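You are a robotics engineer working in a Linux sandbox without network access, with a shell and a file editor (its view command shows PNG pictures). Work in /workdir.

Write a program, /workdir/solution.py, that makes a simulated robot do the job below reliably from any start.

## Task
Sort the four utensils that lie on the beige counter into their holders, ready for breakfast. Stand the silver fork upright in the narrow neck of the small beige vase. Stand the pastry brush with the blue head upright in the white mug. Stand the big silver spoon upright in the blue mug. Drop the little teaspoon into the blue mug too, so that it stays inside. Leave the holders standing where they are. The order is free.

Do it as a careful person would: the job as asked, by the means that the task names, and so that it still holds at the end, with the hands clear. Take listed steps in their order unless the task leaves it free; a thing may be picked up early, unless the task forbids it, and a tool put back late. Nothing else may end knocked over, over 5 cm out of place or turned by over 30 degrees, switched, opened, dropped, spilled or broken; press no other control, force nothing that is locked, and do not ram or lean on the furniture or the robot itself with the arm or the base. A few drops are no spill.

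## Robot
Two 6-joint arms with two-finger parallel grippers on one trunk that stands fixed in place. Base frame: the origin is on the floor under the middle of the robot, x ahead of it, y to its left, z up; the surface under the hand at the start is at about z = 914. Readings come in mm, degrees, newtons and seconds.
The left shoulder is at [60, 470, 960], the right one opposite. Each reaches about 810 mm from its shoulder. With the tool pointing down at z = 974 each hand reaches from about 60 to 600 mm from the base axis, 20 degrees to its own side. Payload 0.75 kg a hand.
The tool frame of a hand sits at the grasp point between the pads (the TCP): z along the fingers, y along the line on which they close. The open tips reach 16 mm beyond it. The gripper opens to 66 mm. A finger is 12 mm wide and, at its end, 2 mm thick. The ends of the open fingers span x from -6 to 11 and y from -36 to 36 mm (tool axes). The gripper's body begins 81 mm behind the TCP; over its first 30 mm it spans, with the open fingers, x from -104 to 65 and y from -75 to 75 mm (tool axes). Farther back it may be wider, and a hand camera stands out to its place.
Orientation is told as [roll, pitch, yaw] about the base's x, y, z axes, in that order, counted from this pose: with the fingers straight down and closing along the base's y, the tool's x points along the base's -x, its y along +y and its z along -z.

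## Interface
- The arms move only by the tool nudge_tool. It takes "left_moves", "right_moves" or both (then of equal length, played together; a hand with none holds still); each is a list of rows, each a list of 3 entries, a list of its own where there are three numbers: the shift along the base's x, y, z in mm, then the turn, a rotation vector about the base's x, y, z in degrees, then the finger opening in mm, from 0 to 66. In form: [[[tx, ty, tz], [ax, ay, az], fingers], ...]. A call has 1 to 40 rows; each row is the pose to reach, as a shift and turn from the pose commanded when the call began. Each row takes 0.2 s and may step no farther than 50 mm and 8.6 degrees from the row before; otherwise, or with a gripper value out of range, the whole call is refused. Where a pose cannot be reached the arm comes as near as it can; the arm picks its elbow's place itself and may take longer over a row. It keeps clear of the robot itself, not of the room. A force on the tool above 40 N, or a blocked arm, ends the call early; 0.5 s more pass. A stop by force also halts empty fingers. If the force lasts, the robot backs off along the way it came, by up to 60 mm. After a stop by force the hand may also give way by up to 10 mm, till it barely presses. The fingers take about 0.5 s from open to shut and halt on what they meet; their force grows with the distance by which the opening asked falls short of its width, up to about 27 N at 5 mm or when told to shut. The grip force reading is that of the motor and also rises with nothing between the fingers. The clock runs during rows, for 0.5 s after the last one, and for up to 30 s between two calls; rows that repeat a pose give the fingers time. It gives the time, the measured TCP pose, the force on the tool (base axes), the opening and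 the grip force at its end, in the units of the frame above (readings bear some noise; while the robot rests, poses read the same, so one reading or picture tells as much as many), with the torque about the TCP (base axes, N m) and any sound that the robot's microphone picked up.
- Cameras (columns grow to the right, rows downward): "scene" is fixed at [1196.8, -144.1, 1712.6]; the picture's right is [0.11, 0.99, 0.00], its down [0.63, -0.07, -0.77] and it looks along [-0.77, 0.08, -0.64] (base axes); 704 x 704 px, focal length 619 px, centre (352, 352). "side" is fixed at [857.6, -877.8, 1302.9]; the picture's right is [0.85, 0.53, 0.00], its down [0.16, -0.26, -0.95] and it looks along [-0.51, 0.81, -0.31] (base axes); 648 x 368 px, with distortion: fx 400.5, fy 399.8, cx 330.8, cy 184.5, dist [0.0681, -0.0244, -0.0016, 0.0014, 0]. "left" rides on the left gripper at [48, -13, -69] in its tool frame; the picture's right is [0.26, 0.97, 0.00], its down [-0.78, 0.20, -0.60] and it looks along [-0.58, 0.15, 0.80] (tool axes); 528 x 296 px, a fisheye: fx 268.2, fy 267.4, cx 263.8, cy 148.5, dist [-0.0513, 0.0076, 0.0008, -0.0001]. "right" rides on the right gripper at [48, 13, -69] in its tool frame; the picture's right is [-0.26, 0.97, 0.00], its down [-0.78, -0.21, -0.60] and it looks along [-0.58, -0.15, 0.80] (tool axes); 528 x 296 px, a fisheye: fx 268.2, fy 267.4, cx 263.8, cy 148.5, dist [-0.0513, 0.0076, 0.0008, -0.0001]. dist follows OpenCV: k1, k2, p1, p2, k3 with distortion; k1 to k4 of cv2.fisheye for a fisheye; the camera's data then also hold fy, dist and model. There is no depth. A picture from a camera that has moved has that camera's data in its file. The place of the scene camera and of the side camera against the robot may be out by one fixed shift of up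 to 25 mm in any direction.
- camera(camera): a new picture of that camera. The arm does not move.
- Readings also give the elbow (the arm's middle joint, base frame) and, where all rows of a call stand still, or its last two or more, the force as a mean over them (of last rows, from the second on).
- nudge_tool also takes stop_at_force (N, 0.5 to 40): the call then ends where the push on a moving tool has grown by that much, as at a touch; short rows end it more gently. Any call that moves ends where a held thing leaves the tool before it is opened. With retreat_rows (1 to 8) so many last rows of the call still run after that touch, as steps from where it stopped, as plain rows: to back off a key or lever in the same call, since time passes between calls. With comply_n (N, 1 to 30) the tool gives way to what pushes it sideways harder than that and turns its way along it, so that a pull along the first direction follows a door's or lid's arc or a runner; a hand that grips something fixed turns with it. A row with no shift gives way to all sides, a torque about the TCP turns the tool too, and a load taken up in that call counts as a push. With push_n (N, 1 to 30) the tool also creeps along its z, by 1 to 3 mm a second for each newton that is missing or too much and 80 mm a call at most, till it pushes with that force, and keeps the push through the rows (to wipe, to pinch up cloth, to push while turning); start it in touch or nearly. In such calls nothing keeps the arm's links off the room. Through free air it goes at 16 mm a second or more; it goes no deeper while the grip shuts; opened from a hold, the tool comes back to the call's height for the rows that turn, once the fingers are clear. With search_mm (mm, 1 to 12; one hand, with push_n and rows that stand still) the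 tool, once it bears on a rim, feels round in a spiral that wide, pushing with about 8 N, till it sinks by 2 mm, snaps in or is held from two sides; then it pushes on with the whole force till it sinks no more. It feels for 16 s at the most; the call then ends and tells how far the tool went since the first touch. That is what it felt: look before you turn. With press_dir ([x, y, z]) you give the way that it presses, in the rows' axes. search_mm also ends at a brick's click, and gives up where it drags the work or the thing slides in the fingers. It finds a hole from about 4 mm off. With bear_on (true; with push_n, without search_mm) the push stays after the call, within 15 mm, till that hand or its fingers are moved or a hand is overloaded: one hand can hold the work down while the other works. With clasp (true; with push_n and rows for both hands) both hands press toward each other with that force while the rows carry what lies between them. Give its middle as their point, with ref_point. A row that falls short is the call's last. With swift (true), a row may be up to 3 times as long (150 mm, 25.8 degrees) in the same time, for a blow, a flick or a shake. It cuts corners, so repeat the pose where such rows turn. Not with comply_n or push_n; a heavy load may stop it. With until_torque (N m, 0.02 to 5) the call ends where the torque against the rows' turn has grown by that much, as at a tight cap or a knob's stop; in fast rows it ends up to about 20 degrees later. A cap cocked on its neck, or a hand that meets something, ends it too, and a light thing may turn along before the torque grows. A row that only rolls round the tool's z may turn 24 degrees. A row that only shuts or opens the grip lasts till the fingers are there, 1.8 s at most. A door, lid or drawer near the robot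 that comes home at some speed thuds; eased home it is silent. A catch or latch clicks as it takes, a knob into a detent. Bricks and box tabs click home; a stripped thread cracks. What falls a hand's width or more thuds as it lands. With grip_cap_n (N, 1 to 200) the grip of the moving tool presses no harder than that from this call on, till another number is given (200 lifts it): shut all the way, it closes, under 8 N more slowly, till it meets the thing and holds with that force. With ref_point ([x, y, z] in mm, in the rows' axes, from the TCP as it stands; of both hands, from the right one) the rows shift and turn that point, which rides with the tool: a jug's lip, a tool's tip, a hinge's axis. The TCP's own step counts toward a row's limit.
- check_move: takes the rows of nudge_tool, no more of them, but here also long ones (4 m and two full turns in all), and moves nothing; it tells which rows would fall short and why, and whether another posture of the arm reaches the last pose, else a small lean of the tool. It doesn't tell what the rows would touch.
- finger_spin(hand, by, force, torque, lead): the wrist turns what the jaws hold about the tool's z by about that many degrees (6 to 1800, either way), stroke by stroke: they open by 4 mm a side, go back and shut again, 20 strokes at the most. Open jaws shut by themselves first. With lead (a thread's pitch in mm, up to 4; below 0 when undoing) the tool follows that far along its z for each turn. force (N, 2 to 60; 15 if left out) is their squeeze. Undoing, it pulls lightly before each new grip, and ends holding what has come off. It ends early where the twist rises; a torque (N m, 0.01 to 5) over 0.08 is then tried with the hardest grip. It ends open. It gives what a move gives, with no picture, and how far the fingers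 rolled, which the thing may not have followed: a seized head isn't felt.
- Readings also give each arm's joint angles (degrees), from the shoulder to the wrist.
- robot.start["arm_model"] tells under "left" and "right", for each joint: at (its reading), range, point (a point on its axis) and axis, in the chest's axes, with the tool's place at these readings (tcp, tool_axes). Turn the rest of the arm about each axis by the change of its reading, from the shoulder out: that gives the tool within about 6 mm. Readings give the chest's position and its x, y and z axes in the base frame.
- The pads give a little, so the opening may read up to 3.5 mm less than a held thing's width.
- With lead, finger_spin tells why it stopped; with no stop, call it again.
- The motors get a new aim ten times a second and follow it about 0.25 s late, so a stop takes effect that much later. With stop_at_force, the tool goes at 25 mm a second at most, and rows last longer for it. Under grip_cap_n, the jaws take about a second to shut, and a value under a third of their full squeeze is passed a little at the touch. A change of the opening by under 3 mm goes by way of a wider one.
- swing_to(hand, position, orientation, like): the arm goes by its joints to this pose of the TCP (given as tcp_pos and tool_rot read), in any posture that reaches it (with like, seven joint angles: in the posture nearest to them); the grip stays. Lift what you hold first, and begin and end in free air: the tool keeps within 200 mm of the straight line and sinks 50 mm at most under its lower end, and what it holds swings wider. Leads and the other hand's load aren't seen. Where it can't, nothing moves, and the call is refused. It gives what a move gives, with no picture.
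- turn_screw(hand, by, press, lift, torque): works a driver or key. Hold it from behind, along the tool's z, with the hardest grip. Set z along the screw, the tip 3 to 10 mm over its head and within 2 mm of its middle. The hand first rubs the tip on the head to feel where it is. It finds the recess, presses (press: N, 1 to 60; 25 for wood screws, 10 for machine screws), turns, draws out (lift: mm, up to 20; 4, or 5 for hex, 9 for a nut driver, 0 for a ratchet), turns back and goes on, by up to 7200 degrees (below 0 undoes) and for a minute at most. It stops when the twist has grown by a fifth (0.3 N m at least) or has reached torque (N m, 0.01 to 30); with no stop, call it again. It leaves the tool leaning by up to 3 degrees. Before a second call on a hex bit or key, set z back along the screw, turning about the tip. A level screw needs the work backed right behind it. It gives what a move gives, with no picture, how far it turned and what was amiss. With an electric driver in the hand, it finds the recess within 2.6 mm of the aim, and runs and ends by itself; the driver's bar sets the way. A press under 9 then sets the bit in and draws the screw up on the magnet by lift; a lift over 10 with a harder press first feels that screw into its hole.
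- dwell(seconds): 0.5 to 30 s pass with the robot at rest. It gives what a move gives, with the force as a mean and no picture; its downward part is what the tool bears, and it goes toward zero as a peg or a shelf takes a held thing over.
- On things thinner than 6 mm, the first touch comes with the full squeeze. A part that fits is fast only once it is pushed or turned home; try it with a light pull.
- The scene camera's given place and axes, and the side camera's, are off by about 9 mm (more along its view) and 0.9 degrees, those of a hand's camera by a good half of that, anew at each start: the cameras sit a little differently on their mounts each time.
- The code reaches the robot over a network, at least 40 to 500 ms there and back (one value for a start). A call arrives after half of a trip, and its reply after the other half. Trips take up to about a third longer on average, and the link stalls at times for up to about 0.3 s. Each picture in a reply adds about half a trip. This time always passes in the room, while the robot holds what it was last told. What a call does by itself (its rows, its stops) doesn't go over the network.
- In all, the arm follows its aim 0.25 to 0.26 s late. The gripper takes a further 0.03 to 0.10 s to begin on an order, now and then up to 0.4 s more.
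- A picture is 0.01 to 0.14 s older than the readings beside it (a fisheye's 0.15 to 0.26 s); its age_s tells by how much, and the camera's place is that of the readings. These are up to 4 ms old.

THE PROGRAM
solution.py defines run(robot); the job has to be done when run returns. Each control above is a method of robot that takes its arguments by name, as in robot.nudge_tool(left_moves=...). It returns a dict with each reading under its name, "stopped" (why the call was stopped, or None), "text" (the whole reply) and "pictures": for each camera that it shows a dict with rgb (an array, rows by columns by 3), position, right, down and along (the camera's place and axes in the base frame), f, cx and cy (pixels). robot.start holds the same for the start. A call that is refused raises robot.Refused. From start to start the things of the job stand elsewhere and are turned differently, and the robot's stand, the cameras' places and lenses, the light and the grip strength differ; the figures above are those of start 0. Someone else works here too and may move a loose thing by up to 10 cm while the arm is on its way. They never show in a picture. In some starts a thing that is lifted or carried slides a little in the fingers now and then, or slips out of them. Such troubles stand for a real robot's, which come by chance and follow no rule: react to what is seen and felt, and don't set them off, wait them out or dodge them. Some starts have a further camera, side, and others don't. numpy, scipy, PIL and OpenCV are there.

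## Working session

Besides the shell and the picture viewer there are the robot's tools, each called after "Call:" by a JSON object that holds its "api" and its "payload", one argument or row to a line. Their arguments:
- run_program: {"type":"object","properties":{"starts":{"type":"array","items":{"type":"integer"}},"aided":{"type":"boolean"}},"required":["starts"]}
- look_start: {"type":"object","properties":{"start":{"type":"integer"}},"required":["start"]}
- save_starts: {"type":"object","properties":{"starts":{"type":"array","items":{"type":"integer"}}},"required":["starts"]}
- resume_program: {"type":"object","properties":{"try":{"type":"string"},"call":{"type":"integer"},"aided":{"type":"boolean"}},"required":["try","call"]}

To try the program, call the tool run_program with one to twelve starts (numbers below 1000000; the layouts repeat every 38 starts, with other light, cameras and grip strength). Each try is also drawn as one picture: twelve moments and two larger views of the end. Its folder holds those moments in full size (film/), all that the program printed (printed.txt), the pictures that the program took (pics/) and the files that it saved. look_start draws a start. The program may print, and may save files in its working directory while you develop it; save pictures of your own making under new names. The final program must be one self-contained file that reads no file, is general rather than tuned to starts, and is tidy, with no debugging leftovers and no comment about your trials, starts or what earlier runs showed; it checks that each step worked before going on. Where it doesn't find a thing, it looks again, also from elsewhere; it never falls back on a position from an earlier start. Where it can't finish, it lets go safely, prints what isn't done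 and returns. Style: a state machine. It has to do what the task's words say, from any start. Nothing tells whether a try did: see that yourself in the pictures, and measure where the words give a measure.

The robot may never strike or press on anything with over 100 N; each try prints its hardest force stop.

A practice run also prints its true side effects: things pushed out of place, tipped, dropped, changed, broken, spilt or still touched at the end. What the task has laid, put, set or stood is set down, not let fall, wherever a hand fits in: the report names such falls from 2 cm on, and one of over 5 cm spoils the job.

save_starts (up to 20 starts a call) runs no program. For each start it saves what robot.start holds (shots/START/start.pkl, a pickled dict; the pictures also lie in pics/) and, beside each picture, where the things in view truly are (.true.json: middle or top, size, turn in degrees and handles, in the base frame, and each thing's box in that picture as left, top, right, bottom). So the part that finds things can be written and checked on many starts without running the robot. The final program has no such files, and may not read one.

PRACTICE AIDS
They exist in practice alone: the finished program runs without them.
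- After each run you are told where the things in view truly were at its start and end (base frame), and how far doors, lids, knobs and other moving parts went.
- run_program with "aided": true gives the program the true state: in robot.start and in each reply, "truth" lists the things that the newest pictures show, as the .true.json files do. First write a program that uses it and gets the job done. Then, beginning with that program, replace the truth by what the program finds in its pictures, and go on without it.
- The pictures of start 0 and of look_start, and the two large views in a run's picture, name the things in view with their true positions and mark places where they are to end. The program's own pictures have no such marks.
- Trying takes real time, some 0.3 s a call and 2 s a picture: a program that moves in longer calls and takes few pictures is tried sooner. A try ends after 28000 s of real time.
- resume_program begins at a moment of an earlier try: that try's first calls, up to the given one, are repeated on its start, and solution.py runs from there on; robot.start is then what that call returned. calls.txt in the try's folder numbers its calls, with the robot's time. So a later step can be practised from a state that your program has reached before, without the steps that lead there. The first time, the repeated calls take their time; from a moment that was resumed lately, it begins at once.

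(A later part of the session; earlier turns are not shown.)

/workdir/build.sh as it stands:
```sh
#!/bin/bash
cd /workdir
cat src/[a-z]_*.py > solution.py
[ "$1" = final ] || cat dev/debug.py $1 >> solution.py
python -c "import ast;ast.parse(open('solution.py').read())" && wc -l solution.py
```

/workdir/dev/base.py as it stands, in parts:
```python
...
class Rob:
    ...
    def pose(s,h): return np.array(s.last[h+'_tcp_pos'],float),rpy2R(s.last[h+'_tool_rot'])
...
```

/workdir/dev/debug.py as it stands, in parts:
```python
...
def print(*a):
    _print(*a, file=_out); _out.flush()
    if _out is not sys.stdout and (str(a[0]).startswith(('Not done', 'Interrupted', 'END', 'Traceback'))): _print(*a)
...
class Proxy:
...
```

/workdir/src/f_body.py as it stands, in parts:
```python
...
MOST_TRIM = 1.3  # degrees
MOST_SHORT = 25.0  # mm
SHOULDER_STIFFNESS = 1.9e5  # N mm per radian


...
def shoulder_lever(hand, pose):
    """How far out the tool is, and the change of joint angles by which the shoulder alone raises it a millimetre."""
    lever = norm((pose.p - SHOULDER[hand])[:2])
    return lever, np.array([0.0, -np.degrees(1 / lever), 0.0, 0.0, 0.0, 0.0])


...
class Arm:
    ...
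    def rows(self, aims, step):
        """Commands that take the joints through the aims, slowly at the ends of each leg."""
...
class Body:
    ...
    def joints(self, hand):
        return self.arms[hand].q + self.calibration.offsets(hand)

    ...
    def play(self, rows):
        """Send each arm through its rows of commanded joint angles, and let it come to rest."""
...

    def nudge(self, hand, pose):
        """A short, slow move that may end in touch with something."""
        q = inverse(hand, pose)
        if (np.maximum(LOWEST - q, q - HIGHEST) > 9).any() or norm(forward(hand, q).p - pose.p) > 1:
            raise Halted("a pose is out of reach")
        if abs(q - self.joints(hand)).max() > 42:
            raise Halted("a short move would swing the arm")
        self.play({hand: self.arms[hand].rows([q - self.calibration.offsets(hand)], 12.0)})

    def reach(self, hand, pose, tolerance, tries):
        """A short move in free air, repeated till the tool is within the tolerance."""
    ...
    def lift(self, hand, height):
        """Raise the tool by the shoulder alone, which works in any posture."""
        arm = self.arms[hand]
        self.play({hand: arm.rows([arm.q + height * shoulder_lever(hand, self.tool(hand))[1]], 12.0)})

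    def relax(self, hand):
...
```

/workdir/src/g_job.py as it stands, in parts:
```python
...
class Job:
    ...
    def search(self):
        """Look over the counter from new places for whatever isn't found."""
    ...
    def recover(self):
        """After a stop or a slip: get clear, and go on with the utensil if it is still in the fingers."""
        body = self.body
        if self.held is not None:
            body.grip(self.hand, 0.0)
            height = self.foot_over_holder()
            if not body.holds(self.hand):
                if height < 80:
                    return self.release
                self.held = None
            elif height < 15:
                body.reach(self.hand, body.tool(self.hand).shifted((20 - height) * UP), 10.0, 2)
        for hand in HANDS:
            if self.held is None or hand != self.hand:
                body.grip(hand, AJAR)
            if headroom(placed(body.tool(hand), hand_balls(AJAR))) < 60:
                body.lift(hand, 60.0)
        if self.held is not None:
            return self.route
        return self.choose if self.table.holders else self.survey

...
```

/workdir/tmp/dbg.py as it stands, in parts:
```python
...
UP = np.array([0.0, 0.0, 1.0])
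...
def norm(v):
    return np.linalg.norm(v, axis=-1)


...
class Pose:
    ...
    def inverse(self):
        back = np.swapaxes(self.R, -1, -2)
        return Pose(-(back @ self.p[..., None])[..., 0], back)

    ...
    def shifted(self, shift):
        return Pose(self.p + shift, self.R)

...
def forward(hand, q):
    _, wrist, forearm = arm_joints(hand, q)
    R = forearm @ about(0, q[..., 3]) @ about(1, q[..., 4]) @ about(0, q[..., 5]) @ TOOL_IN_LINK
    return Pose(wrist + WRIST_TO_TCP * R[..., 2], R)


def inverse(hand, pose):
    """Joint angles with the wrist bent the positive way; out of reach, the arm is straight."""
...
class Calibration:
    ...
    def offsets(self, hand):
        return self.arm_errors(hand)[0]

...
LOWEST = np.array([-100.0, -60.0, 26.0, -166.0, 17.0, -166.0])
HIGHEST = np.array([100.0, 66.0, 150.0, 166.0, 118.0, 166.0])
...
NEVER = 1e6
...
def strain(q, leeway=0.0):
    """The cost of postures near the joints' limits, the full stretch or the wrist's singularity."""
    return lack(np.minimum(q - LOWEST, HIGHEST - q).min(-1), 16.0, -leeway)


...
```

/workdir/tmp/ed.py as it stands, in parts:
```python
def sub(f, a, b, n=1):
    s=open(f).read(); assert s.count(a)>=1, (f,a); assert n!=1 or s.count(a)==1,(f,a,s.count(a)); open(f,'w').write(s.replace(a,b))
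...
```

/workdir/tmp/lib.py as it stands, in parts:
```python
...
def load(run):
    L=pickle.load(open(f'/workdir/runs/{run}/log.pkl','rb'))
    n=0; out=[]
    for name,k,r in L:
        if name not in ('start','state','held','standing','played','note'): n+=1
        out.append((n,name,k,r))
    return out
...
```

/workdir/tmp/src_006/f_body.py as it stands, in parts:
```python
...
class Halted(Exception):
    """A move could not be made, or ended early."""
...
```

```bash
cd /workdir; grep -n "APPROACH spoon" runs/037_start3/debug.txt; awk '/APPROACH spoon/{f=1} f' runs/037_start3/debug.txt | cut -c1-220 | head -120
```

```text
173:[139] t=273 real=443 cpu=43 APPROACH spoon left [ 72. -40.  13.   0.]
[139] t=273 real=443 cpu=43 APPROACH spoon left [ 72. -40.  13.   0.]
   [140] glide r vias 0 to [  0. -19.  91.   0. 108.   0.] err [-0.7  0.9 -0.4]
   [142] glide l vias 1 to [-13.  21.  80. -38.  56.  85.] err [-0.1 -0.5  1. ]
   calib ties 18 
   [144] holders {'timer': [727.0, 185.0], 'blue ': [419.0, 129.0], 'white': [435.0, 7.0], 'vase': [582.0, 63.0]} unseen  
   [144] lying q=0.66 | vs truth dc [0.2 1.9 0.6] z [915.5 931.8]/[914.0, 932.0] tilt 0 yaw 101.0 (0,-78)
   [144] found spoon q=0.66 seen=1.7 at [583.1 215.6 -77.6] up 1 | vs truth dc [0.1 1.6 0.6] z [915.5 931.8]/[914.0, 932.0] tilt 0 yaw 101.0 (0,-78)
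[144] t=296 real=466 cpu=44 GRASP spoon left [ 72. -40.  13.   0.]
   [145] reach l [577.5 239.5 961.6] err [-0.1  0.7 -1.6] 0.1 F [0.2, 0.8, 7.0] w 45.9
   [147] lying q=0.63 | vs truth dc [0.1 2.5 0.6] z [915.5 931.8]/[914.0, 932.0] tilt 0 yaw 101.0 (0,-78)
   [147] holders {'timer': [728.0, 184.0], 'blue ': [418.0, 128.0], 'white': [435.0, 7.0], 'vase': [581.0, 63.0]} unseen  
   [148] reach l [577.8 240.  947.4] err [ 0.1 -0.7  0.4] 0.4 F [2.6, -0.4, 6.5] w 24.7
   [150] reach l [577.3 240.1 933.6] err [2.1 0.5 1.4] 0.8 F [-17.0, 6.0, 8.4] w 24.7
   [151] grip l 0 -> 4.9/33.0 F [-6.7, 3.4, 8.8] z 933.5
   [152] reach l [577.3 240.1 963.6] err [ 0.1  0.6 -5.5] 0.8 F [1.2, -0.3, -9.1] w 4.7
   [153] reach l [ 565.9  245.2 1013.6] err [ 0.1  0.1 -0.4] 0.1 F [1.1, -1.7, -9.5] w 4.7
[153] t=311 real=486 cpu=45 ROUTE spoon left [ 0. 14.  0.  0.]
[153] t=311 real=486 cpu=45 HAND_OVER spoon left [ 0. 14.  0.  0.]
   [154] glide l vias 2 to [-61.  24.  57.  -1.  53. 108.] err [ 0.1  1.6 -3.3]
   [156] glide r vias 1 to [  85.   -1.  130. -104.   73.  -84.] err [-0.   1.2  0.2]
   [157] reach r [ 274.1 -125.5 1069.9] err [ 0.8 -1.5 -0.4] 0.5 F [2.4, 1.9, 6.0] w 45.6
   [159] held q=0.79 seen=1.5 foot moved [ 2.7 -0.6  3.3] tcp-in-utensil [72.  -1.9 20.8] w=4.6 | vs truth dc [4.7 1.4 0.4] z [1031.1 1155.4]/[1019.0, 1166.0] tilt 56 yaw 47.0 (-37,-131)
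   [160] reach r [ 312.7 -115.  1071.9] err [-0.7  0.5 -0.4] 0.7 F [-4.9, -12.7, -0.7] w 45.6
   [162] held q=0.73 seen=1.7 foot moved [-0.5  3.5  3.3] tcp-in-utensil [70.  -3.1 21.4] w=4.6 | vs truth dc [ 4.  -0.9 -0.2] z [1029.  1154.4]/[1018.0, 1166.0] tilt 56 yaw 47.0 (-38,-133)
   [163] reach r [ 340.1 -107.9 1068.5] err [-0.7  0.1 -0.3] 0.3 F [-5.4, -13.4, 0.9] w 45.6
   [165] grip r 0 -> 8.0/32.6 F [-0.4, 2.0, 0.7] z 1067.9
   [167] grip l 46 -> 46.2/0.0 F [-0.3, 2.8, -1.6] z 1112.8
   [168] reach l [ 336.   -25.2 1162. ] err [ 0.4 -1.2 -0.3] 0.2 F [9.4, -18.3, 6.8] w 46.2
   [170] glide l vias 1 to [  0. -19.  91.   0. 108.   0.] err [ 1.4 -0.5 -0.7]
[170] t=352 real=556 cpu=46 ROUTE spoon right [ 0. 14.  0.  0.]
[170] t=352 real=556 cpu=46 CARRY spoon right [210.  14.   0.   0.]
   [172] glide r vias 1 to [ 70.  42.  28. -42.  62.  44.] err [ 0.1  0.  -0.9]
   [173] holders {'timer': [728.0, 184.0], 'blue ': [419.0, 128.0], 'white': [435.0, 7.0], 'vase': [581.0, 63.0]} unseen  
[173] t=363 real=574 cpu=47 WATCH spoon right [210.  14.   0.   0.]
   [174] glide l vias 0 to [-10.  10.  72. -34.  96. 104.] err [-0.8  0.1  0.9]
[174] t=368 real=582 cpu=47 AIM spoon right [210.  14.   0.   0.]
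   [176] holders {'timer': [728.0, 184.0], 'blue ': [418.0, 130.0], 'white': [435.0, 7.0], 'vase': [580.0, 65.0]} unseen  
   [176] held q=0.47 seen=1.4 foot moved [ 4.5 -0.5  1.2] tcp-in-utensil [134.3   1.6   4.9] w=8.0 | vs truth dc [ 1.4  0.9 -1.5] z [1025.5 1212.3]/[1026.0, 1214.0] tilt 104 yaw 26.0 (76,-147)
   [177] reach r [ 391.9  116.8 1163.8] err [-0.9 -0.3 -1.5] 0.3 F [-10.3, -28.0, -13.7] w 8.0
[177] t=370 real=588 cpu=48 LOWER spoon right [210.  14.   0.   0.]
   [178] STOPPED stopped in row 6 (right hand): the force on the tool passed its limit at 40 N (the readings are from after the stop); the commanded pose is now the measured one
Interrupted in lower: stopped in row 6 (right hand): the force on the tool passed its limit at 40 N (the readings are from after the stop); the commanded pose is now the measured one
[178] t=372 real=591 cpu=48 RECOVER spoon right [210.  14.   0.   0.]
   [179] grip r 0 -> 8.0/33.0 F [-4.1, -13.0, -6.5] z 1140.1
Interrupted in recover: a pose is out of reach
[179] t=374 real=593 cpu=48 RECOVER spoon right [210.  14.   0.   0.]
   [180] grip r 0 -> 8.0/32.7 F [-3.3, -11.2, -5.1] z 1140.2
Interrupted in recover: a pose is out of reach
[180] t=375 real=595 cpu=48 RECOVER spoon right [210.  14.   0.   0.]
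   [181] grip r 0 -> 8.0/33.2 F [-2.5, -9.8, -5.2] z 1140.3
Interrupted in recover: a pose is out of reach
[181] t=377 real=597 cpu=48 RECOVER spoon right [210.  14.   0.   0.]
   [182] grip r 0 -> 8.0/32.5 F [-3.2, -9.1, -2.4] z 1140.4
Interrupted in recover: a pose is out of reach
[182] t=378 real=599 cpu=48 RECOVER spoon right [210.  14.   0.   0.]
   [183] grip r 0 -> 8.0/33.0 F [-2.3, -7.0, -2.8] z 1140.4
Interrupted in recover: a pose is out of reach
[183] t=379 real=601 cpu=48 RECOVER spoon right [210.  14.   0.   0.]
   [184] grip r 0 -> 8.0/32.8 F [-1.9, -8.4, -3.3] z 1140.4
Interrupted in recover: a pose is out of reach
[184] t=381 real=603 cpu=48 RECOVER spoon right [210.  14.   0.   0.]
   [185] grip r 0 -> 8.0/33.3 F [-1.5, -6.8, -3.9] z 1140.4
Interrupted in recover: a pose is out of reach
[185] t=382 real=605 cpu=48 RECOVER spoon right [210.  14.   0.   0.]
   [186] grip r 0 -> 8.0/32.5 F [-2.5, -4.7, -2.0] z 1140.4
Interrupted in recover: a pose is out of reach
[186] t=384 real=607 cpu=48 RECOVER spoon right [210.  14.   0.   0.]
   [187] grip r 0 -> 8.0/32.6 F [-1.6, -5.6, -3.3] z 1140.4
Interrupted in recover: a pose is out of reach
[187] t=385 real=609 cpu=48 RECOVER spoon right [210.  14.   0.   0.]
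   [188] grip r 0 -> 8.0/33.2 F [-1.2, -5.3, -2.9] z 1140.4
Interrupted in recover: a pose is out of reach
[188] t=386 real=611 cpu=48 RECOVER spoon right [210.  14.   0.   0.]
   [189] grip r 0 -> 8.0/33.0 F [-1.0, -4.4, -2.5] z 1140.3
Interrupted in recover: a pose is out of reach
[189] t=388 real=613 cpu=48 RECOVER spoon right [210.  14.   0.   0.]
   [190] grip r 0 -> 8.0/33.1 F [-1.9, -3.9, -1.6] z 1140.3
Interrupted in recover: a pose is out of reach
[190] t=389 real=615 cpu=48 RECOVER spoon right [210.  14.   0.   0.]
   [191] grip r 0 -> 8.0/33.4 F [-1.0, -2.4, -0.8] z 1140.3
Interrupted in recover: a pose is out of reach
[191] t=390 real=618 cpu=48 RECOVER spoon right [210.  14.   0.   0.]
   [192] grip r 0 -> 8.0/32.8 F [-1.2, -3.8, -2.4] z 1140.2
Interrupted in recover: a pose is out of reach
[192] t=392 real=620 cpu=48 RECOVER spoon right [210.  14.   0.   0.]
   [193] grip r 0 -> 8.0/33.3 F [-0.4, -3.3, -2.3] z 1140.2
Interrupted in recover: a pose is out of reach
[193] t=393 real=622 cpu=48 GIVE_UP spoon right [210.  14.   0.   0.]
[193] t=393 real=622 cpu=48 SET_DOWN spoon right [210.  14.   0.   0.]
   [194] glide l vias 0 to [  0. -19.  91.   0. 108.   0.] err [-2.3  3.3  2.7]
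   [195] STOPPED stopped in row 3 (right hand): the force on the tool passed its limit at 40 N (the readings are from after the stop); the commanded pose is now the measured one
Interrupted in set_down: stopped in row 3 (right hand): the force on the tool passed its limit at 40 N (the readings are from after the stop); the commanded pose is now the measured one
[195] t=400 real=633 cpu=48 RECOVER spoon right [210.  14.   0.   0.]
   [196] grip r 0 -> 8.0/32.9 F [-9.2, -28.5, -11.1] z 1151.0
   [196] reach r [ 394.9  115.7 1157.4] err [ 0.   0.  -6.4] 0.0 F [-9.2, -28.5, -11.1] w 8.0
   [197] grip l 46 -> 45.9/0.1 F [-0.1, -0.2, 1.8] z 1158.4
[197] t=403 real=637 cpu=48 ROUTE spoon right [210.  14.   0.   0.]
[197] t=403 real=637 cpu=48 SET_DOWN spoon right [210.  14.   0.   0.]
   [199] glide r vias 1 to [  28.   20.   82.  -29.   47. -134.] err [  1.1   2.5 -12.9]
   [201] reach r [ 600.6 -266.   942.1] err [-0.8 -0.3 -1.4] 0.5 F [-5.8, -3.2, 0.3] w 8.0
   [203] reach r [ 600.1 -266.3  928.2] err [ 0.1 -0.9 -0.5] 0.3 F [-12.0, -7.3, 1.1] w 8.0
   [205] grip r 46 -> 46.0/0.1 F [4.2, 1.8, 1.6] z 928.1
   [206] reach r [ 588.4 -270.7 1008.2] err [-0.8  0.8 -0.3] 0.4 F [0.7, -1.0, -8.6] w 46.0
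[206] t=426 real=668 cpu=49 CHOOSE spoon right [210.  14.   0.   0.]
   plan teaspoon Pick(cost=np.float64(1.2704272372620127), hand='left', option=array([103.,  30.,   0., 180.]))
[206] t=426 real=668 cpu=49 APPROACH teaspoon left [103.  30.   0. 180.]
   [208] glide r vias 1 to [  0. -19.  91.   0. 108.   0.] err [ 0.9  0.5 -1. ]
   [209] glide l vias 0 to [-26. -39. 138.  -2.  52.   4.] err [ 3.1  2.1 -0.9]
   calib ties 19 
   [211] holders {'timer': [727.0, 184.0], 'blue ': [418.0, 128.0], 'white': [435.0, 6.0], 'vase': [581.0, 61.0]} unseen  
   [211] lying q=0.59 | vs truth dc [-1.9  1.4  0.1] z [915.1 927.1]/[914.0, 928.0] tilt 0 yaw -28.0 (0,152)
   [211] found teaspoon q=0.59 seen=1.8 at [335.1 329.2 152. ] up 1 | vs truth dc [-1.9  1.2  0.1] z [915.1 927.1]/[914.0, 928.0] tilt 0 yaw -28.0 (0,152)
[211] t=437 real=685 cpu=51 GRASP teaspoon left [103.  30.   0. 180.]
   [212] reach l [298.1 349.  961.3] err [-1.2 -1.4  1.2] 0.3 F [-2.0, 0.5, 8.5] w 45.9
   [214] lying q=0.64 | vs truth dc [-2.1  2.3  0.1] z [915.1 927.1]/[914.0, 928.0] tilt 0 yaw -28.0 (0,152)
   [214] holders {'timer': [728.0, 184.0], 'blue ': [419.0, 128.0], 'white': [435.0, 6.0], 'vase': [581.0, 61.0]} unseen  
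   [215] reach l [299.1 349.8 947.3] err [1.  0.1 0.5] 0.5 F [-2.3, -1.3, 8.4] w 26.9
   [217] reach l [298.1 350.3 933.3] err [ 2.3  0.5 -0.5] 1.0 F [-3.1, 3.2, 9.6] w 26.9
   [218] grip l 0 -> 7.4/33.0 F [-3.0, 2.0, 9.1] z 932.4
   [219] reach l [298.1 350.3 963.3] err [-1.1  0.1  0.2] 0.6 F [3.4, -2.9, -11.1] w 7.4
```

```bash
cd /workdir; cat > tmp/stops.py <<'E'
import pickle, glob, sys, numpy as np, re
np.set_printoptions(suppress=True, precision=0, linewidth=200)
low=[]
for f in sorted(glob.glob('runs/0[23]*_start*/log.pkl')):
    try: L = pickle.load(open(f,'rb'))
    except Exception as e: continue
    st=None; mins={}
    for n,k,r in L:
        if n=='state': st=k
        if n=='nudge_tool':
            for h in ('left','right'):
                if h+'_moves' in k and st and st['state'] in('aim','lower') and h==st['hand']:
                    mins[st['name']]=min(mins.get(st['name'],999), r[h+'_joint angles'][3])
            if r.get('stopped') and 'force' in r['stopped']:
                h='left' if 'left hand' in r['stopped'] else 'right'
                print(f.split('/')[1], st['state'], st['name'], h, np.array(r[h+'_joint angles']), np.array(r[h+'_tcp_pos']), re.search(r'row \d+', r['stopped']).group(0))
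    low+= [(round(v),f.split('/')[1],n) for n,v in mins.items()]
low.sort(); print(len(low), low[:40])
E
python tmp/stops.py; grep -l "force on the tool" runs/0[23]*/printed.txt | wc -l; ls -d runs/0[23]* | wc -l
```

```text
036_start366 hand_over spoon left [37. 40.  0. 42. -8. 58. 37.] [ 605.   91. 1043.] row 4
037_start24 hand_over spoon left [ 39.  43.   0.  40. -13.  59.  37.] [ 605.   82. 1025.] row 3
037_start3 lower spoon right [ 70.  42.   0.  31. -42.  62.  44.] [ 397.  109. 1138.] row 6
037_start3 set_down spoon right [ 70.  40.   0.  33. -44.  60.  43.] [ 399.  106. 1150.] row 3
63 [(22, '036_start356', 'spoon'), (23, '036_start299', 'fork'), (25, '037_start3', 'spoon'), (27, '037_start3', 'brush'), (32, '037_start26', 'teaspoon'), (34, '037_start13', 'spoon'), (35, '021_start269', 'fork'), (35, '037_start30', 'spoon'), (36, '037_start24', 'fork'), (36, '037_start3', 'fork'), (38, '021_start281', 'fork'), (38, '037_start17', 'brush'), (38, '037_start35', 'teaspoon'), (39, '037_start24', 'spoon'), (41, '037_start35', 'fork'), (42, '021_start278', 'fork'), (42, '037_start17', 'fork'), (42, '037_start8', 'fork'), (43, '036_start318', 'teaspoon'), (44, '036_start318', 'fork'), (44, '037_start26', 'spoon'), (45, '021_start266', 'fork'), (45, '036_start356', 'fork'), (45, '037_start26', 'fork'), (46, '036_start21', 'fork'), (47, '036_start281', 'fork'), (47, '037_start13', 'fork'), (49, '036_start318', 'brush'), (50, '021_start287', 'fork'), (51, '037_start30', 'fork'), (52, '036_start318', 'spoon'), (53, '036_start366', 'fork'), (56, '037_start24', 'teaspoon'), (56, '037_start35', 'spoon'), (57, '037_start35', 'brush'), (58, '036_start21', 'teaspoon'), (59, '036_start356', 'teaspoon'), (64, '036_start366', 'teaspoon'), (64, '037_start13', 'brush'), (65, '036_start366',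 'spoon')]
10
111
```

```bash
cd /workdir; for d in runs/0[23]*; do if [ -f $d/printed.txt ]; then grep -h -E "Interrupted" $d/printed.txt | sed -E 's/\(the readings.*//; s/; the commanded.*//' | uniq -c | sed "s|^|$(basename $d) |"; fi; done; sed -n 1,140p src/a_geom.py
```

```text
020_start21       1 Interrupted in retake: stopped in row 8 (right hand): the force on the tool passed its limit at 40 N 
020_start21       1 Interrupted in recover: stopped in row 10 (right hand): the force on the tool passed its limit at 40 N 
020_start21       1 Interrupted in recover: the arm fell short
020_start21       1 Interrupted in recover: stopped in row 3 (right hand): the force on the tool passed its limit at 40 N 
020_start21       1 Interrupted in recover: the arm fell short
020_start21       1 Interrupted in carry: the arm fell short
020_start21       1 Interrupted in retake: the arm fell short
020_start21       5 Interrupted in recover: the arm fell short
020_start21       1 Interrupted in retake: the arm fell short
020_start21       5 Interrupted in recover: the arm fell short
022_start269       1 Interrupted in grasp: stopped in row 1 (right hand): the held thing left the tool
022_start269       1 Interrupted in retake: a short move would swing the arm
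022_start281       1 Interrupted in grasp: stopped in row 1 (right hand): the held thing left the tool
022_start284       2 Interrupted in aim: a pose is out of reach
023_start274       1 Interrupted in grasp: stopped in row 1 (right hand): the held thing left the tool
023_start274       1 Interrupted in carry: stopped in row 9 (right hand): the held thing left the tool
023_start274       1 Interrupted in grasp: stopped in row 2 (left hand): the held thing left the tool
023_start293       1 Interrupted in grasp: stopped in row 9 (left hand): the force on the tool passed its limit at 40 N 
024_start307       1 Interrupted in grasp: stopped in row 8 (right hand): the held thing left the tool
024_start316       1 Interrupted in grasp: stopped in row 1 (right hand): the held thing left the tool
024_start328       1 Interrupted in grasp: stopped in row 1 (right hand): the held thing left the tool
024_start328       3 Interrupted in aim: stopped in row 3 (right hand): the force on the tool passed its limit at 40 N 
024_start331       1 Interrupted in hand_over: a short move would swing the arm
027_start305       1 Interrupted in recover: stopped in row 1 (left hand): the held thing left the tool
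028_start306       1 Interrupted in grasp: stopped in row 1 (left hand): the held thing left the tool
028_start321       1 Interrupted in grasp: stopped in row 1 (left hand): the held thing left the tool
028_start330       1 Interrupted in grasp: stopped in row 9 (right hand): the held thing left the tool
028_start330       1 Interrupted in recover: stopped in row 1 (right hand): the held thing left the tool
028_start330       1 Interrupted in lower: the arm fell short
028_start330       1 Interrupted in set_down: the arm fell short
028_start339       1 Interrupted in grasp: stopped in row 1 (right hand): the force on the tool passed its limit at 40 N 
032_start352       1 Interrupted in grasp: stopped in row 2 (right hand): the held thing left the tool
032_start369       1 Interrupted in grasp: stopped in row 7 (right hand): the held thing left the tool
032_start370       1 Interrupted in recover: stopped in row 1 (left hand): the held thing left the tool
032_start374       1 Interrupted in grasp: stopped in row 9 (right hand): the held thing left the tool
032_start444       1 Interrupted in grasp: stopped in row 1 (right hand): the force on the tool passed its limit at 40 N 
035_start366       3 Interrupted in grasp: stopped in row 1 (left hand): the force on the tool passed its limit at 40 N 
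035_start366       1 Interrupted in grasp: stopped in row 5 (left hand): the force on the tool passed its limit at 40 N 
035_start366       1 Interrupted in grasp: stopped in row 6 (left hand): the force on the tool passed its limit at 40 N 
035_start366       1 Interrupted in approach: stopped in row 3 (left hand): the force on the tool passed its limit at 40 N 
035_start366       1 Interrupted in grasp: stopped in row 5 (left hand): the force on the tool passed its limit at 40 N 
035_start366       1 Interrupted in approach: stopped in row 3 (left hand): the force on the tool passed its limit at 40 N 
035_start366       1 Interrupted in grasp: stopped in row 2 (left hand): the force on the tool passed its limit at 40 N 
035_start366       1 Interrupted in approach: stopped in row 6 (left hand): the force on the tool passed its limit at 40 N 
035_start366       1 Interrupted in grasp: stopped in row 3 (left hand): the force on the tool passed its limit at 40 N 
035_start366       5 Interrupted in recover: a pose is out of reach
035_start382       1 Interrupted in grasp: stopped in row 8 (right hand): the held thing left the tool
035_start382       1 Interrupted in recover: stopped in row 1 (left hand): the held thing left the tool
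035_start382       1 Interrupted in grasp: stopped in row 9 (left hand): the held thing left the tool
035_start408       1 Interrupted in grasp: stopped in row 9 (right hand): the held thing left the tool
036_start356       1 Interrupted in carry: stopped in row 33 (right hand): the held thing left the tool
036_start356       1 Interrupted in release: a pose is out of reach
036_start366       1 Interrupted in hand_over: stopped in row 4 (left hand): the force on the tool passed its limit at 40 N 
036_start366       1 Interrupted in hand_over: a pose is out of reach
037_start13       1 Interrupted in grasp: stopped in row 9 (right hand): the held thing left the tool
037_start24       1 Interrupted in hand_over: stopped in row 3 (left hand): the force on the tool passed its limit at 40 N 
037_start26       1 Interrupted in recover: stopped in row 1 (right hand): the held thing left the tool
037_start3       1 Interrupted in lower: stopped in row 6 (right hand): the force on the tool passed its limit at 40 N 
037_start3      15 Interrupted in recover: a pose is out of reach
037_start3       1 Interrupted in set_down: stopped in row 3 (right hand): the force on the tool passed its limit at 40 N 
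037_start30       1 Interrupted in recover: stopped in row 1 (right hand): the held thing left the tool
037_start35       1 Interrupted in aim: a pose is out of reach
"""Sorts four utensils from the counter into their holders.

The arms and cameras are first calibrated against the counter's grain. Holders and utensils are found by fitting their
outlines to the pictures. Each utensil is picked by its neck (or handed over, or laid down anew, where one arm can't
do it all), lined up over its holder under the other hand's camera, lowered to the floor and let go.
The class Job at the end is the state machine.
"""
import itertools
from collections import Counter, namedtuple
from dataclasses import dataclass, field, replace

import cv2
import numpy as np
from scipy.optimize import least_squares
from scipy.sparse.csgraph import dijkstra
from scipy.spatial.distance import cdist
from scipy.spatial.transform import Rotation

# Lengths are in mm and angles in degrees, in the robot's base frame.
COUNTER = 914.0
UP = np.array([0.0, 0.0, 1.0])
HANDS = ("left", "right")
OTHER = {"left": "right", "right": "left"}
SIDE = {"left": 1.0, "right": -1.0}


# ------------------------------------------------------------------ geometry

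def sind(a):
    return np.sin(np.radians(a))


def cosd(a):
    return np.cos(np.radians(a))


def norm(v):
    return np.linalg.norm(v, axis=-1)


def unit(v):
    v = np.asarray(v, float)
    return v / (norm(v)[..., None] + 1e-12)


def wrap(a):
    return (a + 180.0) % 360.0 - 180.0


def heading(a):
    """Level unit vector(s) at the angle a from the base's x."""
    a = np.asarray(a, float)
    return np.stack([cosd(a), sind(a), np.zeros_like(a)], -1)


def bearing(v):
    return np.degrees(np.arctan2(v[..., 1], v[..., 0]))


def about(axis, a):
    """Rotation matrix (or a stack of them) about the axis 0, 1 or 2."""
    a = np.asarray(a, float)
    i, j = (axis + 1) % 3, (axis + 2) % 3
    m = np.zeros(a.shape + (3, 3))
    m[..., axis, axis] = 1.0
    m[..., i, i] = m[..., j, j] = cosd(a)
    m[..., j, i] = sind(a)
    m[..., i, j] = -sind(a)
    return m


def choices(*options):
    """All combinations, one row for each kind of option."""
    return np.array(list(itertools.product(*options)), float).T


def turn(vector):
    return Rotation.from_rotvec(vector, degrees=True).as_matrix()


def turn_vector(matrix):
    return Rotation.from_matrix(matrix).as_rotvec(degrees=True)


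def frame(z, x_hint):
    """Axes (as columns) with the given z, and x as near to the hint as can be."""
    z = unit(z)
    y = unit(np.cross(z, x_hint))
    return np.stack([np.cross(y, z), y, np.broadcast_to(z, y.shape)], -1)


class Pose:
    """A place p and axes R, or stacks of them."""

    def __init__(self, p, R):
        self.p, self.R = np.asarray(p, float), np.asarray(R, float)

    def __matmul__(self, other):
        return Pose(self.p + (self.R @ other.p[..., None])[..., 0], self.R @ other.R)

    def __getitem__(self, index):
        return Pose(self.p[index], self.R[index])

    def spread(self):
        """With one more stack axis, so that each pose meets all of another stack."""
        return Pose(self.p[..., None, :], self.R[..., None, :, :])

    def inverse(self):
        back = np.swapaxes(self.R, -1, -2)
        return Pose(-(back @ self.p[..., None])[..., 0], back)

    def apply(self, points):
        return np.asarray(points, float) @ np.swapaxes(self.R, -1, -2) + self.p[..., None, :]

    def point(self, local):
        return self.p + self.R @ np.asarray(local, float)

    def distance(self, other):
        """How far two poses are apart; a degree counts as a mm."""
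        return norm(self.p - other.p) + norm(turn_vector(self.R @ other.R.T))

    def shifted(self, shift):
        return Pose(self.p + shift, self.R)

    def adjusted(self, change):
        """Shifted by change[:3] and turned about its own place by change[3:]."""
        return Pose(self.p + change[:3], turn(change[3:]) @ self.R)


# ---------------------------------------------------------------- kinematics

TOOL_DOWN = np.diag([-1.0, 1.0, -1.0])
TOOL_IN_LINK = np.array([[0.0, 0.0, 1.0], [0.0, 1.0, 0.0], [-1.0, 0.0, 0.0]])
UPPER_ARM = np.array([60.0, 0.0, 300.0])
FOREARM = 300.0
WRIST_TO_TCP = 200.0
SHOULDER = {hand: np.array([60.0, 470.0 * SIDE[hand], 960.0]) for hand in HANDS}


def arm_joints(hand, q):
```

```bash
cd /workdir; cat tmp/ed.py; PYTHONPATH=tmp python - <<'E'
from ed import *
sub('src/f_body.py','''    def nudge(self, hand, pose):
        """A short, slow move that may end in touch with something."""
        q = inverse(hand, pose)
        if (np.maximum(LOWEST - q, q - HIGHEST) > 9).any() or norm(forward(hand, q).p - pose.p) > 1:
            raise Halted("a pose is out of reach")
        if abs(q - self.joints(hand)).max() > 42:
            raise Halted("a short move would swing the arm")
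        self.play({hand: self.arms[hand].rows([q - self.calibration.offsets(hand)], 12.0)})
''','''    def within_reach(self, hand, pose):
        """Whether a short move gets the tool there, inside the joints' limits and without swinging the arm."""
        q = inverse(hand, pose)
        return (strain(q, 9.0) < NEVER and norm(forward(hand, q).p - pose.p) < 1
                and abs(q - self.joints(hand)).max() < 42)

    def nudge(self, hand, pose):
        """A short, slow move. A stretched arm reads its friction as a large force, so its stop is void if it arrives."""
        if not self.within_reach(hand, pose):
            raise Halted("a pose is out of reach")
        q = inverse(hand, pose)
        try:
            self.play({hand: self.arms[hand].rows([q - self.calibration.offsets(hand)], 12.0)})
        except Halted as reason:
            if "force" not in str(reason) or q[2] > STRETCHED or norm(self.tool(hand).p - pose.p) > MOST_SHORT / 2:
                raise
''')
sub('src/f_body.py','''        """Raise the tool by the shoulder alone, which works in any posture."""
        arm = self.arms[hand]
        self.play({hand: arm.rows([arm.q + height * shoulder_lever(hand, self.tool(hand))[1]], 12.0)})
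''','''        """Raise the tool straight or else by the shoulder alone, which works in any posture."""
        arm, tool = self.arms[hand], self.tool(hand)
        if self.within_reach(hand, tool.shifted(height * UP)):
            self.nudge(hand, tool.shifted(height * UP))
        else:
            self.play({hand: arm.rows([arm.q + height * shoulder_lever(hand, tool)[1]], 12.0)})
''')
sub('src/f_body.py','''MOST_SHORT = 25.0  # mm
''','''MOST_SHORT = 25.0  # mm
STRETCHED = 40.0  # degrees of the elbow
''')
sub('src/g_job.py','''                body.reach(self.hand, body.tool(self.hand).shifted((20 - height) * UP), 10.0, 2)
''','''                body.lift(self.hand, 25 - height)
''')
E
awk 'length>120' src/*.py; ./build.sh dev/v_belief.py
```

```text
def sub(f, a, b, n=1):
    s=open(f).read(); assert s.count(a)>=1, (f,a); assert n!=1 or s.count(a)==1,(f,a,s.count(a)); open(f,'w').write(s.replace(a,b))
def between(f, a, b, new):
    s=open(f).read(); i=s.index(a); j=s.index(b,i) if b else len(s); open(f,'w').write(s[:i]+new+s[j:])
        """A short, slow move. A stretched arm reads its friction as a large force, so its stop is void if it arrives."""
2198 solution.py
```

```bash
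cd /workdir; PYTHONPATH=tmp python - <<'E'
from ed import *
sub('src/f_body.py','"""A short, slow move. A stretched arm reads its friction as a large force, so its stop is void if it arrives."""','"""A short, slow move. Friction alone can stop a stretched arm on force; no matter, if it has arrived."""')
E
awk 'length>120' src/*.py; ./build.sh dev/v_belief.py
```

```text
2198 solution.py
```

Call:
{"api": "run_program", "payload": {
  "starts": [3,328,284,10,29,33],
  "aided": true
}}

```text
start 3: the program ran to its end; ended at 474 s after 257 calls; force stops 0; side effects: none; picture: runs/038_start3/film.png
truly, at the start (base frame, mm): spoon middle [583.0, 214.0, 923.0], turned 101.0 degrees; mug middle [407.0, 141.0, 961.0], turned 122.0 degrees; fork middle [430.0, -285.0, 925.0], turned -179.0 degrees; small vase middle [580.0, 58.0, 959.0], turned -95.0 degrees; pastry brush middle [513.0, -177.0, 920.0], turned -156.0 degrees; mug middle [438.0, -20.0, 961.0], turned -18.0 degrees; teaspoon middle [337.0, 328.0, 921.0], turned -28.0 degrees
truly, at the end (base frame, mm): spoon middle [388.0, 133.0, 1014.0], turned -6.0 degrees; mug middle [407.0, 141.0, 961.0], turned 122.0 degrees; fork middle [567.0, 49.0, 1011.0], turned -171.0 degrees; small vase middle [580.0, 57.0, 959.0], turned -95.0 degrees; pastry brush middle [412.0, 16.0, 1024.0], turned 108.0 degrees; mug middle [438.0, -20.0, 961.0], turned -18.0 degrees; teaspoon middle [420.0, 100.0, 988.0], turned 61.0 degrees; cutlery drawer middle [486.0, 472.0, 751.0], slid to 0.0 (shut 0.0, open 380.0)
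truly, parts that move: dial turns from 0 (shut) to 355 (open) degrees: 0 at the start, 0 to 0 on the way, 0 at the end; utensil drawer slides from 0 (shut) to 380 (open) mm: 0 at the start, 0 to 0 on the way, 0 at the end; cutlery drawer slides from 0 (shut) to 380 (open) mm: 0 at the start, 0 to 0 on the way, 0 at the end; towel drawer slides from 0 (shut) to 380 (open) mm: 0 at the start, 0 to 0 on the way, 0 at the end
END real=805 cpu=61 mem=385

start 328: the program ran to its end; ended at 497 s after 241 calls; force stops 0; side effects: none; picture: runs/038_start328/film.png
truly, at the start (base frame, mm): spoon middle [642.0, 69.0, 923.0], turned 173.0 degrees; mug middle [459.0, 29.0, 961.0], turned 129.0 degrees; fork middle [623.0, -398.0, 925.0], turned -125.0 degrees; small vase middle [670.0, -139.0, 959.0], turned 123.0 degrees; pastry brush middle [511.0, -261.0, 920.0], turned -5.0 degrees; mug middle [405.0, -159.0, 961.0], turned -154.0 degrees; teaspoon middle [605.0, 185.0, 921.0], turned 137.0 degrees
truly, at the end (base frame, mm): spoon middle [498.0, 27.0, 1014.0], turned -155.0 degrees; mug middle [459.0, 29.0, 961.0], turned 129.0 degrees; fork middle [651.0, -139.0, 1014.0], turned -166.0 degrees; small vase middle [670.0, -139.0, 959.0], turned 123.0 degrees; pastry brush middle [390.0, -138.0, 1023.0], turned 161.0 degrees; mug middle [405.0, -159.0, 961.0], turned -154.0 degrees; teaspoon middle [441.0, 13.0, 989.0], turned 3.0 degrees
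truly, parts that move: dial turns from 0 (shut) to 355 (open) degrees: 0 at the start, 0 to 0 on the way, 0 at the end
END real=881 cpu=61 mem=384

start 284: the program ran to its end; ended at 400 s after 214 calls; force stops 0; side effects: none; picture: runs/038_start284/film.png
truly, at the start (base frame, mm): spoon middle [414.0, 192.0, 923.0], turned -175.0 degrees; mug middle [520.0, 101.0, 961.0], turned -13.0 degrees; fork middle [509.0, -311.0, 925.0], turned 130.0 degrees; small vase middle [604.0, -13.0, 959.0], turned -7.0 degrees; pastry brush middle [624.0, -151.0, 920.0], turned -162.0 degrees; mug middle [388.0, -119.0, 961.0], turned -124.0 degrees; teaspoon middle [551.0, 335.0, 921.0], turned 133.0 degrees
truly, at the end (base frame, mm): spoon middle [477.0, 91.0, 1014.0], turned 37.0 degrees; mug middle [520.0, 101.0, 961.0], turned -13.0 degrees; fork middle [596.0, -30.0, 1008.0], turned -113.0 degrees; small vase middle [604.0, -13.0, 959.0], turned -7.0 degrees; pastry brush middle [385.0, -74.0, 1023.0], turned 120.0 degrees; mug middle [388.0, -119.0, 961.0], turned -124.0 degrees; teaspoon middle [513.0, 130.0, 988.0], turned -113.0 degrees
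truly, parts that move: dial turns from 0 (shut) to 355 (open) degrees: 0 at the start, 0 to 0 on the way, 0 at the end; utensil drawer slides from 0 (shut) to 380 (open) mm: 0 at the start, 0 to 0 on the way, 0 at the end; towel drawer slides from 0 (shut) to 380 (open) mm: 0 at the start, 0 to 0 on the way, 0 at the end
END real=691 cpu=54 mem=387

start 10: the program ran to its end; ended at 413 s after 189 calls; force stops 0; side effects: none; picture: runs/038_start10/film.png
truly, at the start (base frame, mm): spoon middle [450.0, 104.0, 923.0], turned 0.0 degrees; mug middle [537.0, -55.0, 961.0], turned -144.0 degrees; fork middle [566.0, -305.0, 925.0], turned 76.0 degrees; small vase middle [670.0, -155.0, 959.0], turned 165.0 degrees; pastry brush middle [371.0, -228.0, 920.0], turned -166.0 degrees; mug middle [313.0, -120.0, 961.0], turned -170.0 degrees; teaspoon middle [395.0, 207.0, 921.0], turned 26.0 degrees
truly, at the end (base frame, mm): spoon middle [547.0, -15.0, 1013.0], turned -82.0 degrees; mug middle [537.0, -55.0, 961.0], turned -144.0 degrees; fork middle [664.0, -173.0, 1008.0], turned -108.0 degrees; small vase middle [670.0, -155.0, 959.0], turned 166.0 degrees; pastry brush middle [333.0, -151.0, 1023.0], turned -90.0 degrees; mug middle [313.0, -120.0, 961.0], turned -170.0 degrees; teaspoon middle [571.0, -62.0, 987.0], turned 165.0 degrees; towel drawer middle [486.0, -493.0, 751.0], slid to 0.0 (shut 0.0, open 380.0); cutlery drawer middle [486.0, 522.0, 751.0], slid to 0.0 (shut 0.0, open 380.0)
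truly, parts that move: dial turns from 0 (shut) to 355 (open) degrees: 0 at the start, 0 to 0 on the way, 0 at the end; cutlery drawer slides from 0 (shut) to 380 (open) mm: 0 at the start, 0 to 0 on the way, 0 at the end; utensil drawer slides from 0 (shut) to 380 (open) mm: 0 at the start, 0 to 0 on the way, 0 at the end; towel drawer slides from 0 (shut) to 380 (open) mm: 0 at the start, 0 to 0 on the way, 0 at the end
END real=693 cpu=46 mem=390

start 29: the program ran to its end; ended at 370 s after 199 calls; force stops 0; side effects: none; picture: runs/038_start29/film.png
truly, at the start (base frame, mm): spoon middle [438.0, 171.0, 923.0], turned 0.0 degrees; mug middle [412.0, 98.0, 961.0], turned 180.0 degrees; fork middle [523.0, -253.0, 925.0], turned -26.0 degrees; small vase middle [549.0, 87.0, 959.0], turned 19.0 degrees; pastry brush middle [410.0, -140.0, 920.0], turned 173.0 degrees; mug middle [375.0, -10.0, 961.0], turned -161.0 degrees; teaspoon middle [482.0, 263.0, 921.0], turned 151.0 degrees
truly, at the end (base frame, mm): spoon middle [423.0, 128.0, 1014.0], turned -81.0 degrees; mug middle [412.0, 98.0, 961.0], turned -180.0 degrees; fork middle [547.0, 68.0, 1008.0], turned -94.0 degrees; small vase middle [549.0, 87.0, 959.0], turned 19.0 degrees; pastry brush middle [408.0, -34.0, 1023.0], turned -62.0 degrees; mug middle [375.0, -10.0, 961.0], turned -161.0 degrees; teaspoon middle [423.0, 72.0, 988.0], turned 43.0 degrees
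truly, parts that move: dial turns from 0 (shut) to 355 (open) degrees: 0 at the start, 0 to 0 on the way, 0 at the end; utensil drawer slides from 0 (shut) to 380 (open) mm: 0 at the start, 0 to 0 on the way, 0 at the end; cutlery drawer slides from 0 (shut) to 380 (open) mm: 0 at the start, 0 to 0 on the way, 0 at the end
END real=644 cpu=50 mem=382

start 33: the program ran to its end; ended at 561 s after 258 calls; force stops 0; side effects: none; picture: runs/038_start33/film.png
truly, at the start (base frame, mm): spoon middle [460.0, 221.0, 923.0], turned -1.0 degrees; mug middle [419.0, 54.0, 961.0], turned -15.0 degrees; fork middle [422.0, -300.0, 925.0], turned -174.0 degrees; small vase middle [639.0, 64.0, 959.0], turned 18.0 degrees; pastry brush middle [450.0, -194.0, 920.0], turned 0.0 degrees; mug middle [394.0, -77.0, 961.0], turned 27.0 degrees; teaspoon middle [532.0, 330.0, 921.0], turned -39.0 degrees; towel drawer middle [486.0, -493.0, 751.0], slid to 0.0 (shut 0.0, open 380.0)
truly, at the end (base frame, mm): spoon middle [401.0, 89.0, 1013.0], turned -96.0 degrees; mug middle [419.0, 54.0, 961.0], turned -15.0 degrees; fork middle [630.0, 47.0, 1008.0], turned -122.0 degrees; small vase middle [639.0, 64.0, 959.0], turned 18.0 degrees; pastry brush middle [344.0, -84.0, 1023.0], turned 178.0 degrees; mug middle [394.0, -77.0, 961.0], turned 27.0 degrees; teaspoon middle [426.0, 50.0, 987.0], turned -178.0 degrees; cutlery drawer middle [486.0, 522.0, 751.0], slid to 0.0 (shut 0.0, open 380.0); towel drawer middle [486.0, -493.0, 751.0], slid to 0.0 (shut 0.0, open 380.0)
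truly, parts that move: towel drawer slides from 0 (shut) to 380 (open) mm: 0 at the start, 0 to 0 on the way, 0 at the end; dial turns from 0 (shut) to 355 (open) degrees: 0 at the start, 0 to 0 on the way, 0 at the end; utensil drawer slides from 0 (shut) to 380 (open) mm: 0 at the start, 0 to 0 on the way, 0 at the end; cutlery drawer slides from 0 (shut) to 380 (open) mm: 0 at the start, 0 to 0 on the way, 0 at the end
Interrupted in recover: stopped in row 1 (right hand): the held thing left the tool; the commanded pose is now the measured one
Interrupted in recover: stopped in row 1 (left hand): the held thing left the tool; the commanded pose is now the measured one
END real=879 cpu=74 mem=394
```

```bash
cd /workdir; cat > dev/v_stop.py <<'E'


def variant(robot):
    """Gives some short moves a low force limit, so that friction stops them."""
    rng = np.random.default_rng(int(robot.start['pictures']['scene']['rgb'].sum()) % 1000)
    count = Counter()
    plain = Proxy.__getattr__
    def get(s, name):
        f = plain(s, name)
        if name != 'nudge_tool': return f
        def call(**k):
            names = [fr.name for fr in traceback.extract_stack()]
            state = [n for n in names if n in ('grasp', 'hand_over', 'aim', 'lower', 'release', 'set_down', 'recover')]
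            rows = k.get('left_moves') or k.get('right_moves')
            if state and len(rows) <= 14 and norm(np.array(rows[-1][0])) > 4 and count[JOB[0].name] < 2 and rng.uniform() < 0.2:
                r = f(**k, stop_at_force=3.0)
                if r['stopped']: count[JOB[0].name] += 1
                print('   INJECT', state, bool(r['stopped']))
                return r
            return f(**k)
        return call
    Proxy.__getattr__ = get
E
./build.sh dev/v_stop.py; grep -E "CORRUPT|skipped|NOT IN PLACE|LOOKED|MOVED|SEARCH|SET_DOWN|Interr|RECOVER" runs/038_start33/debug.txt | cut -c1-200
```

```text
2192 solution.py
[36] t=94 real=150 cpu=17 RECOVER fork right [0. 7. 0. 0.]
Interrupted in recover: stopped in row 1 (right hand): the held thing left the tool; the commanded pose is now the measured one
[37] t=94 real=152 cpu=17 RECOVER fork right [0. 7. 0. 0.]
   CORRUPT choose brush white mug [380.1 -82.5 914. ] -> [430.9 -87.  914. ]
[40] t=99 real=158 cpu=17 SEARCH None right None
   [53] holders {'timer': [731.0, 80.0], 'blue ': [403.0, 61.0], 'white': [380.0, -83.0], 'vase': [641.0, 68.0]} unseen  MOVED {'white mug'} {'blue mug': np.float64(344.0), 'white mug': np.float64(24.
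   [71] LOOKED FOR ['white mug']
   CORRUPT route brush white mug [379.8 -82.  914. ] -> [433.4 -66.2 914. ]
   [116] holders {'timer': [731.0, 80.0], 'blue ': [404.0, 61.0], 'white': [380.0, -82.0], 'vase': [641.0, 68.0]} unseen  MOVED {'white mug'} {'blue mug': np.float64(344.0), 'white mug': np.float64(23
   [116] NOT IN PLACE, lost set()
   CORRUPT route spoon blue mug [403.6  60.9 914. ] -> [332.1 111.1 914. ]
[156] t=344 real=531 cpu=47 RECOVER spoon left [ 0. 14.  0.  0.]
Interrupted in recover: stopped in row 1 (left hand): the held thing left the tool; the commanded pose is now the measured one
[157] t=345 real=532 cpu=47 RECOVER spoon left [ 0. 14.  0.  0.]
   CORRUPT choose teaspoon blue mug [332.1 111.1 914. ] -> [416.1  78.7 914. ]
[160] t=349 real=536 cpu=47 SEARCH None left None
   [173] holders {'timer': [731.0, 80.0], 'blue ': [405.0, 68.0], 'white': [382.0, -84.0], 'vase': [641.0, 68.0]} unseen  MOVED {'blue mug'} {'blue mug': np.float64(340.0), 'white mug': np.float64(236
   CORRUPT route teaspoon blue mug [403.3  60.  914. ] -> [394.7 143.4 914. ]
   (skipped, filled)
```

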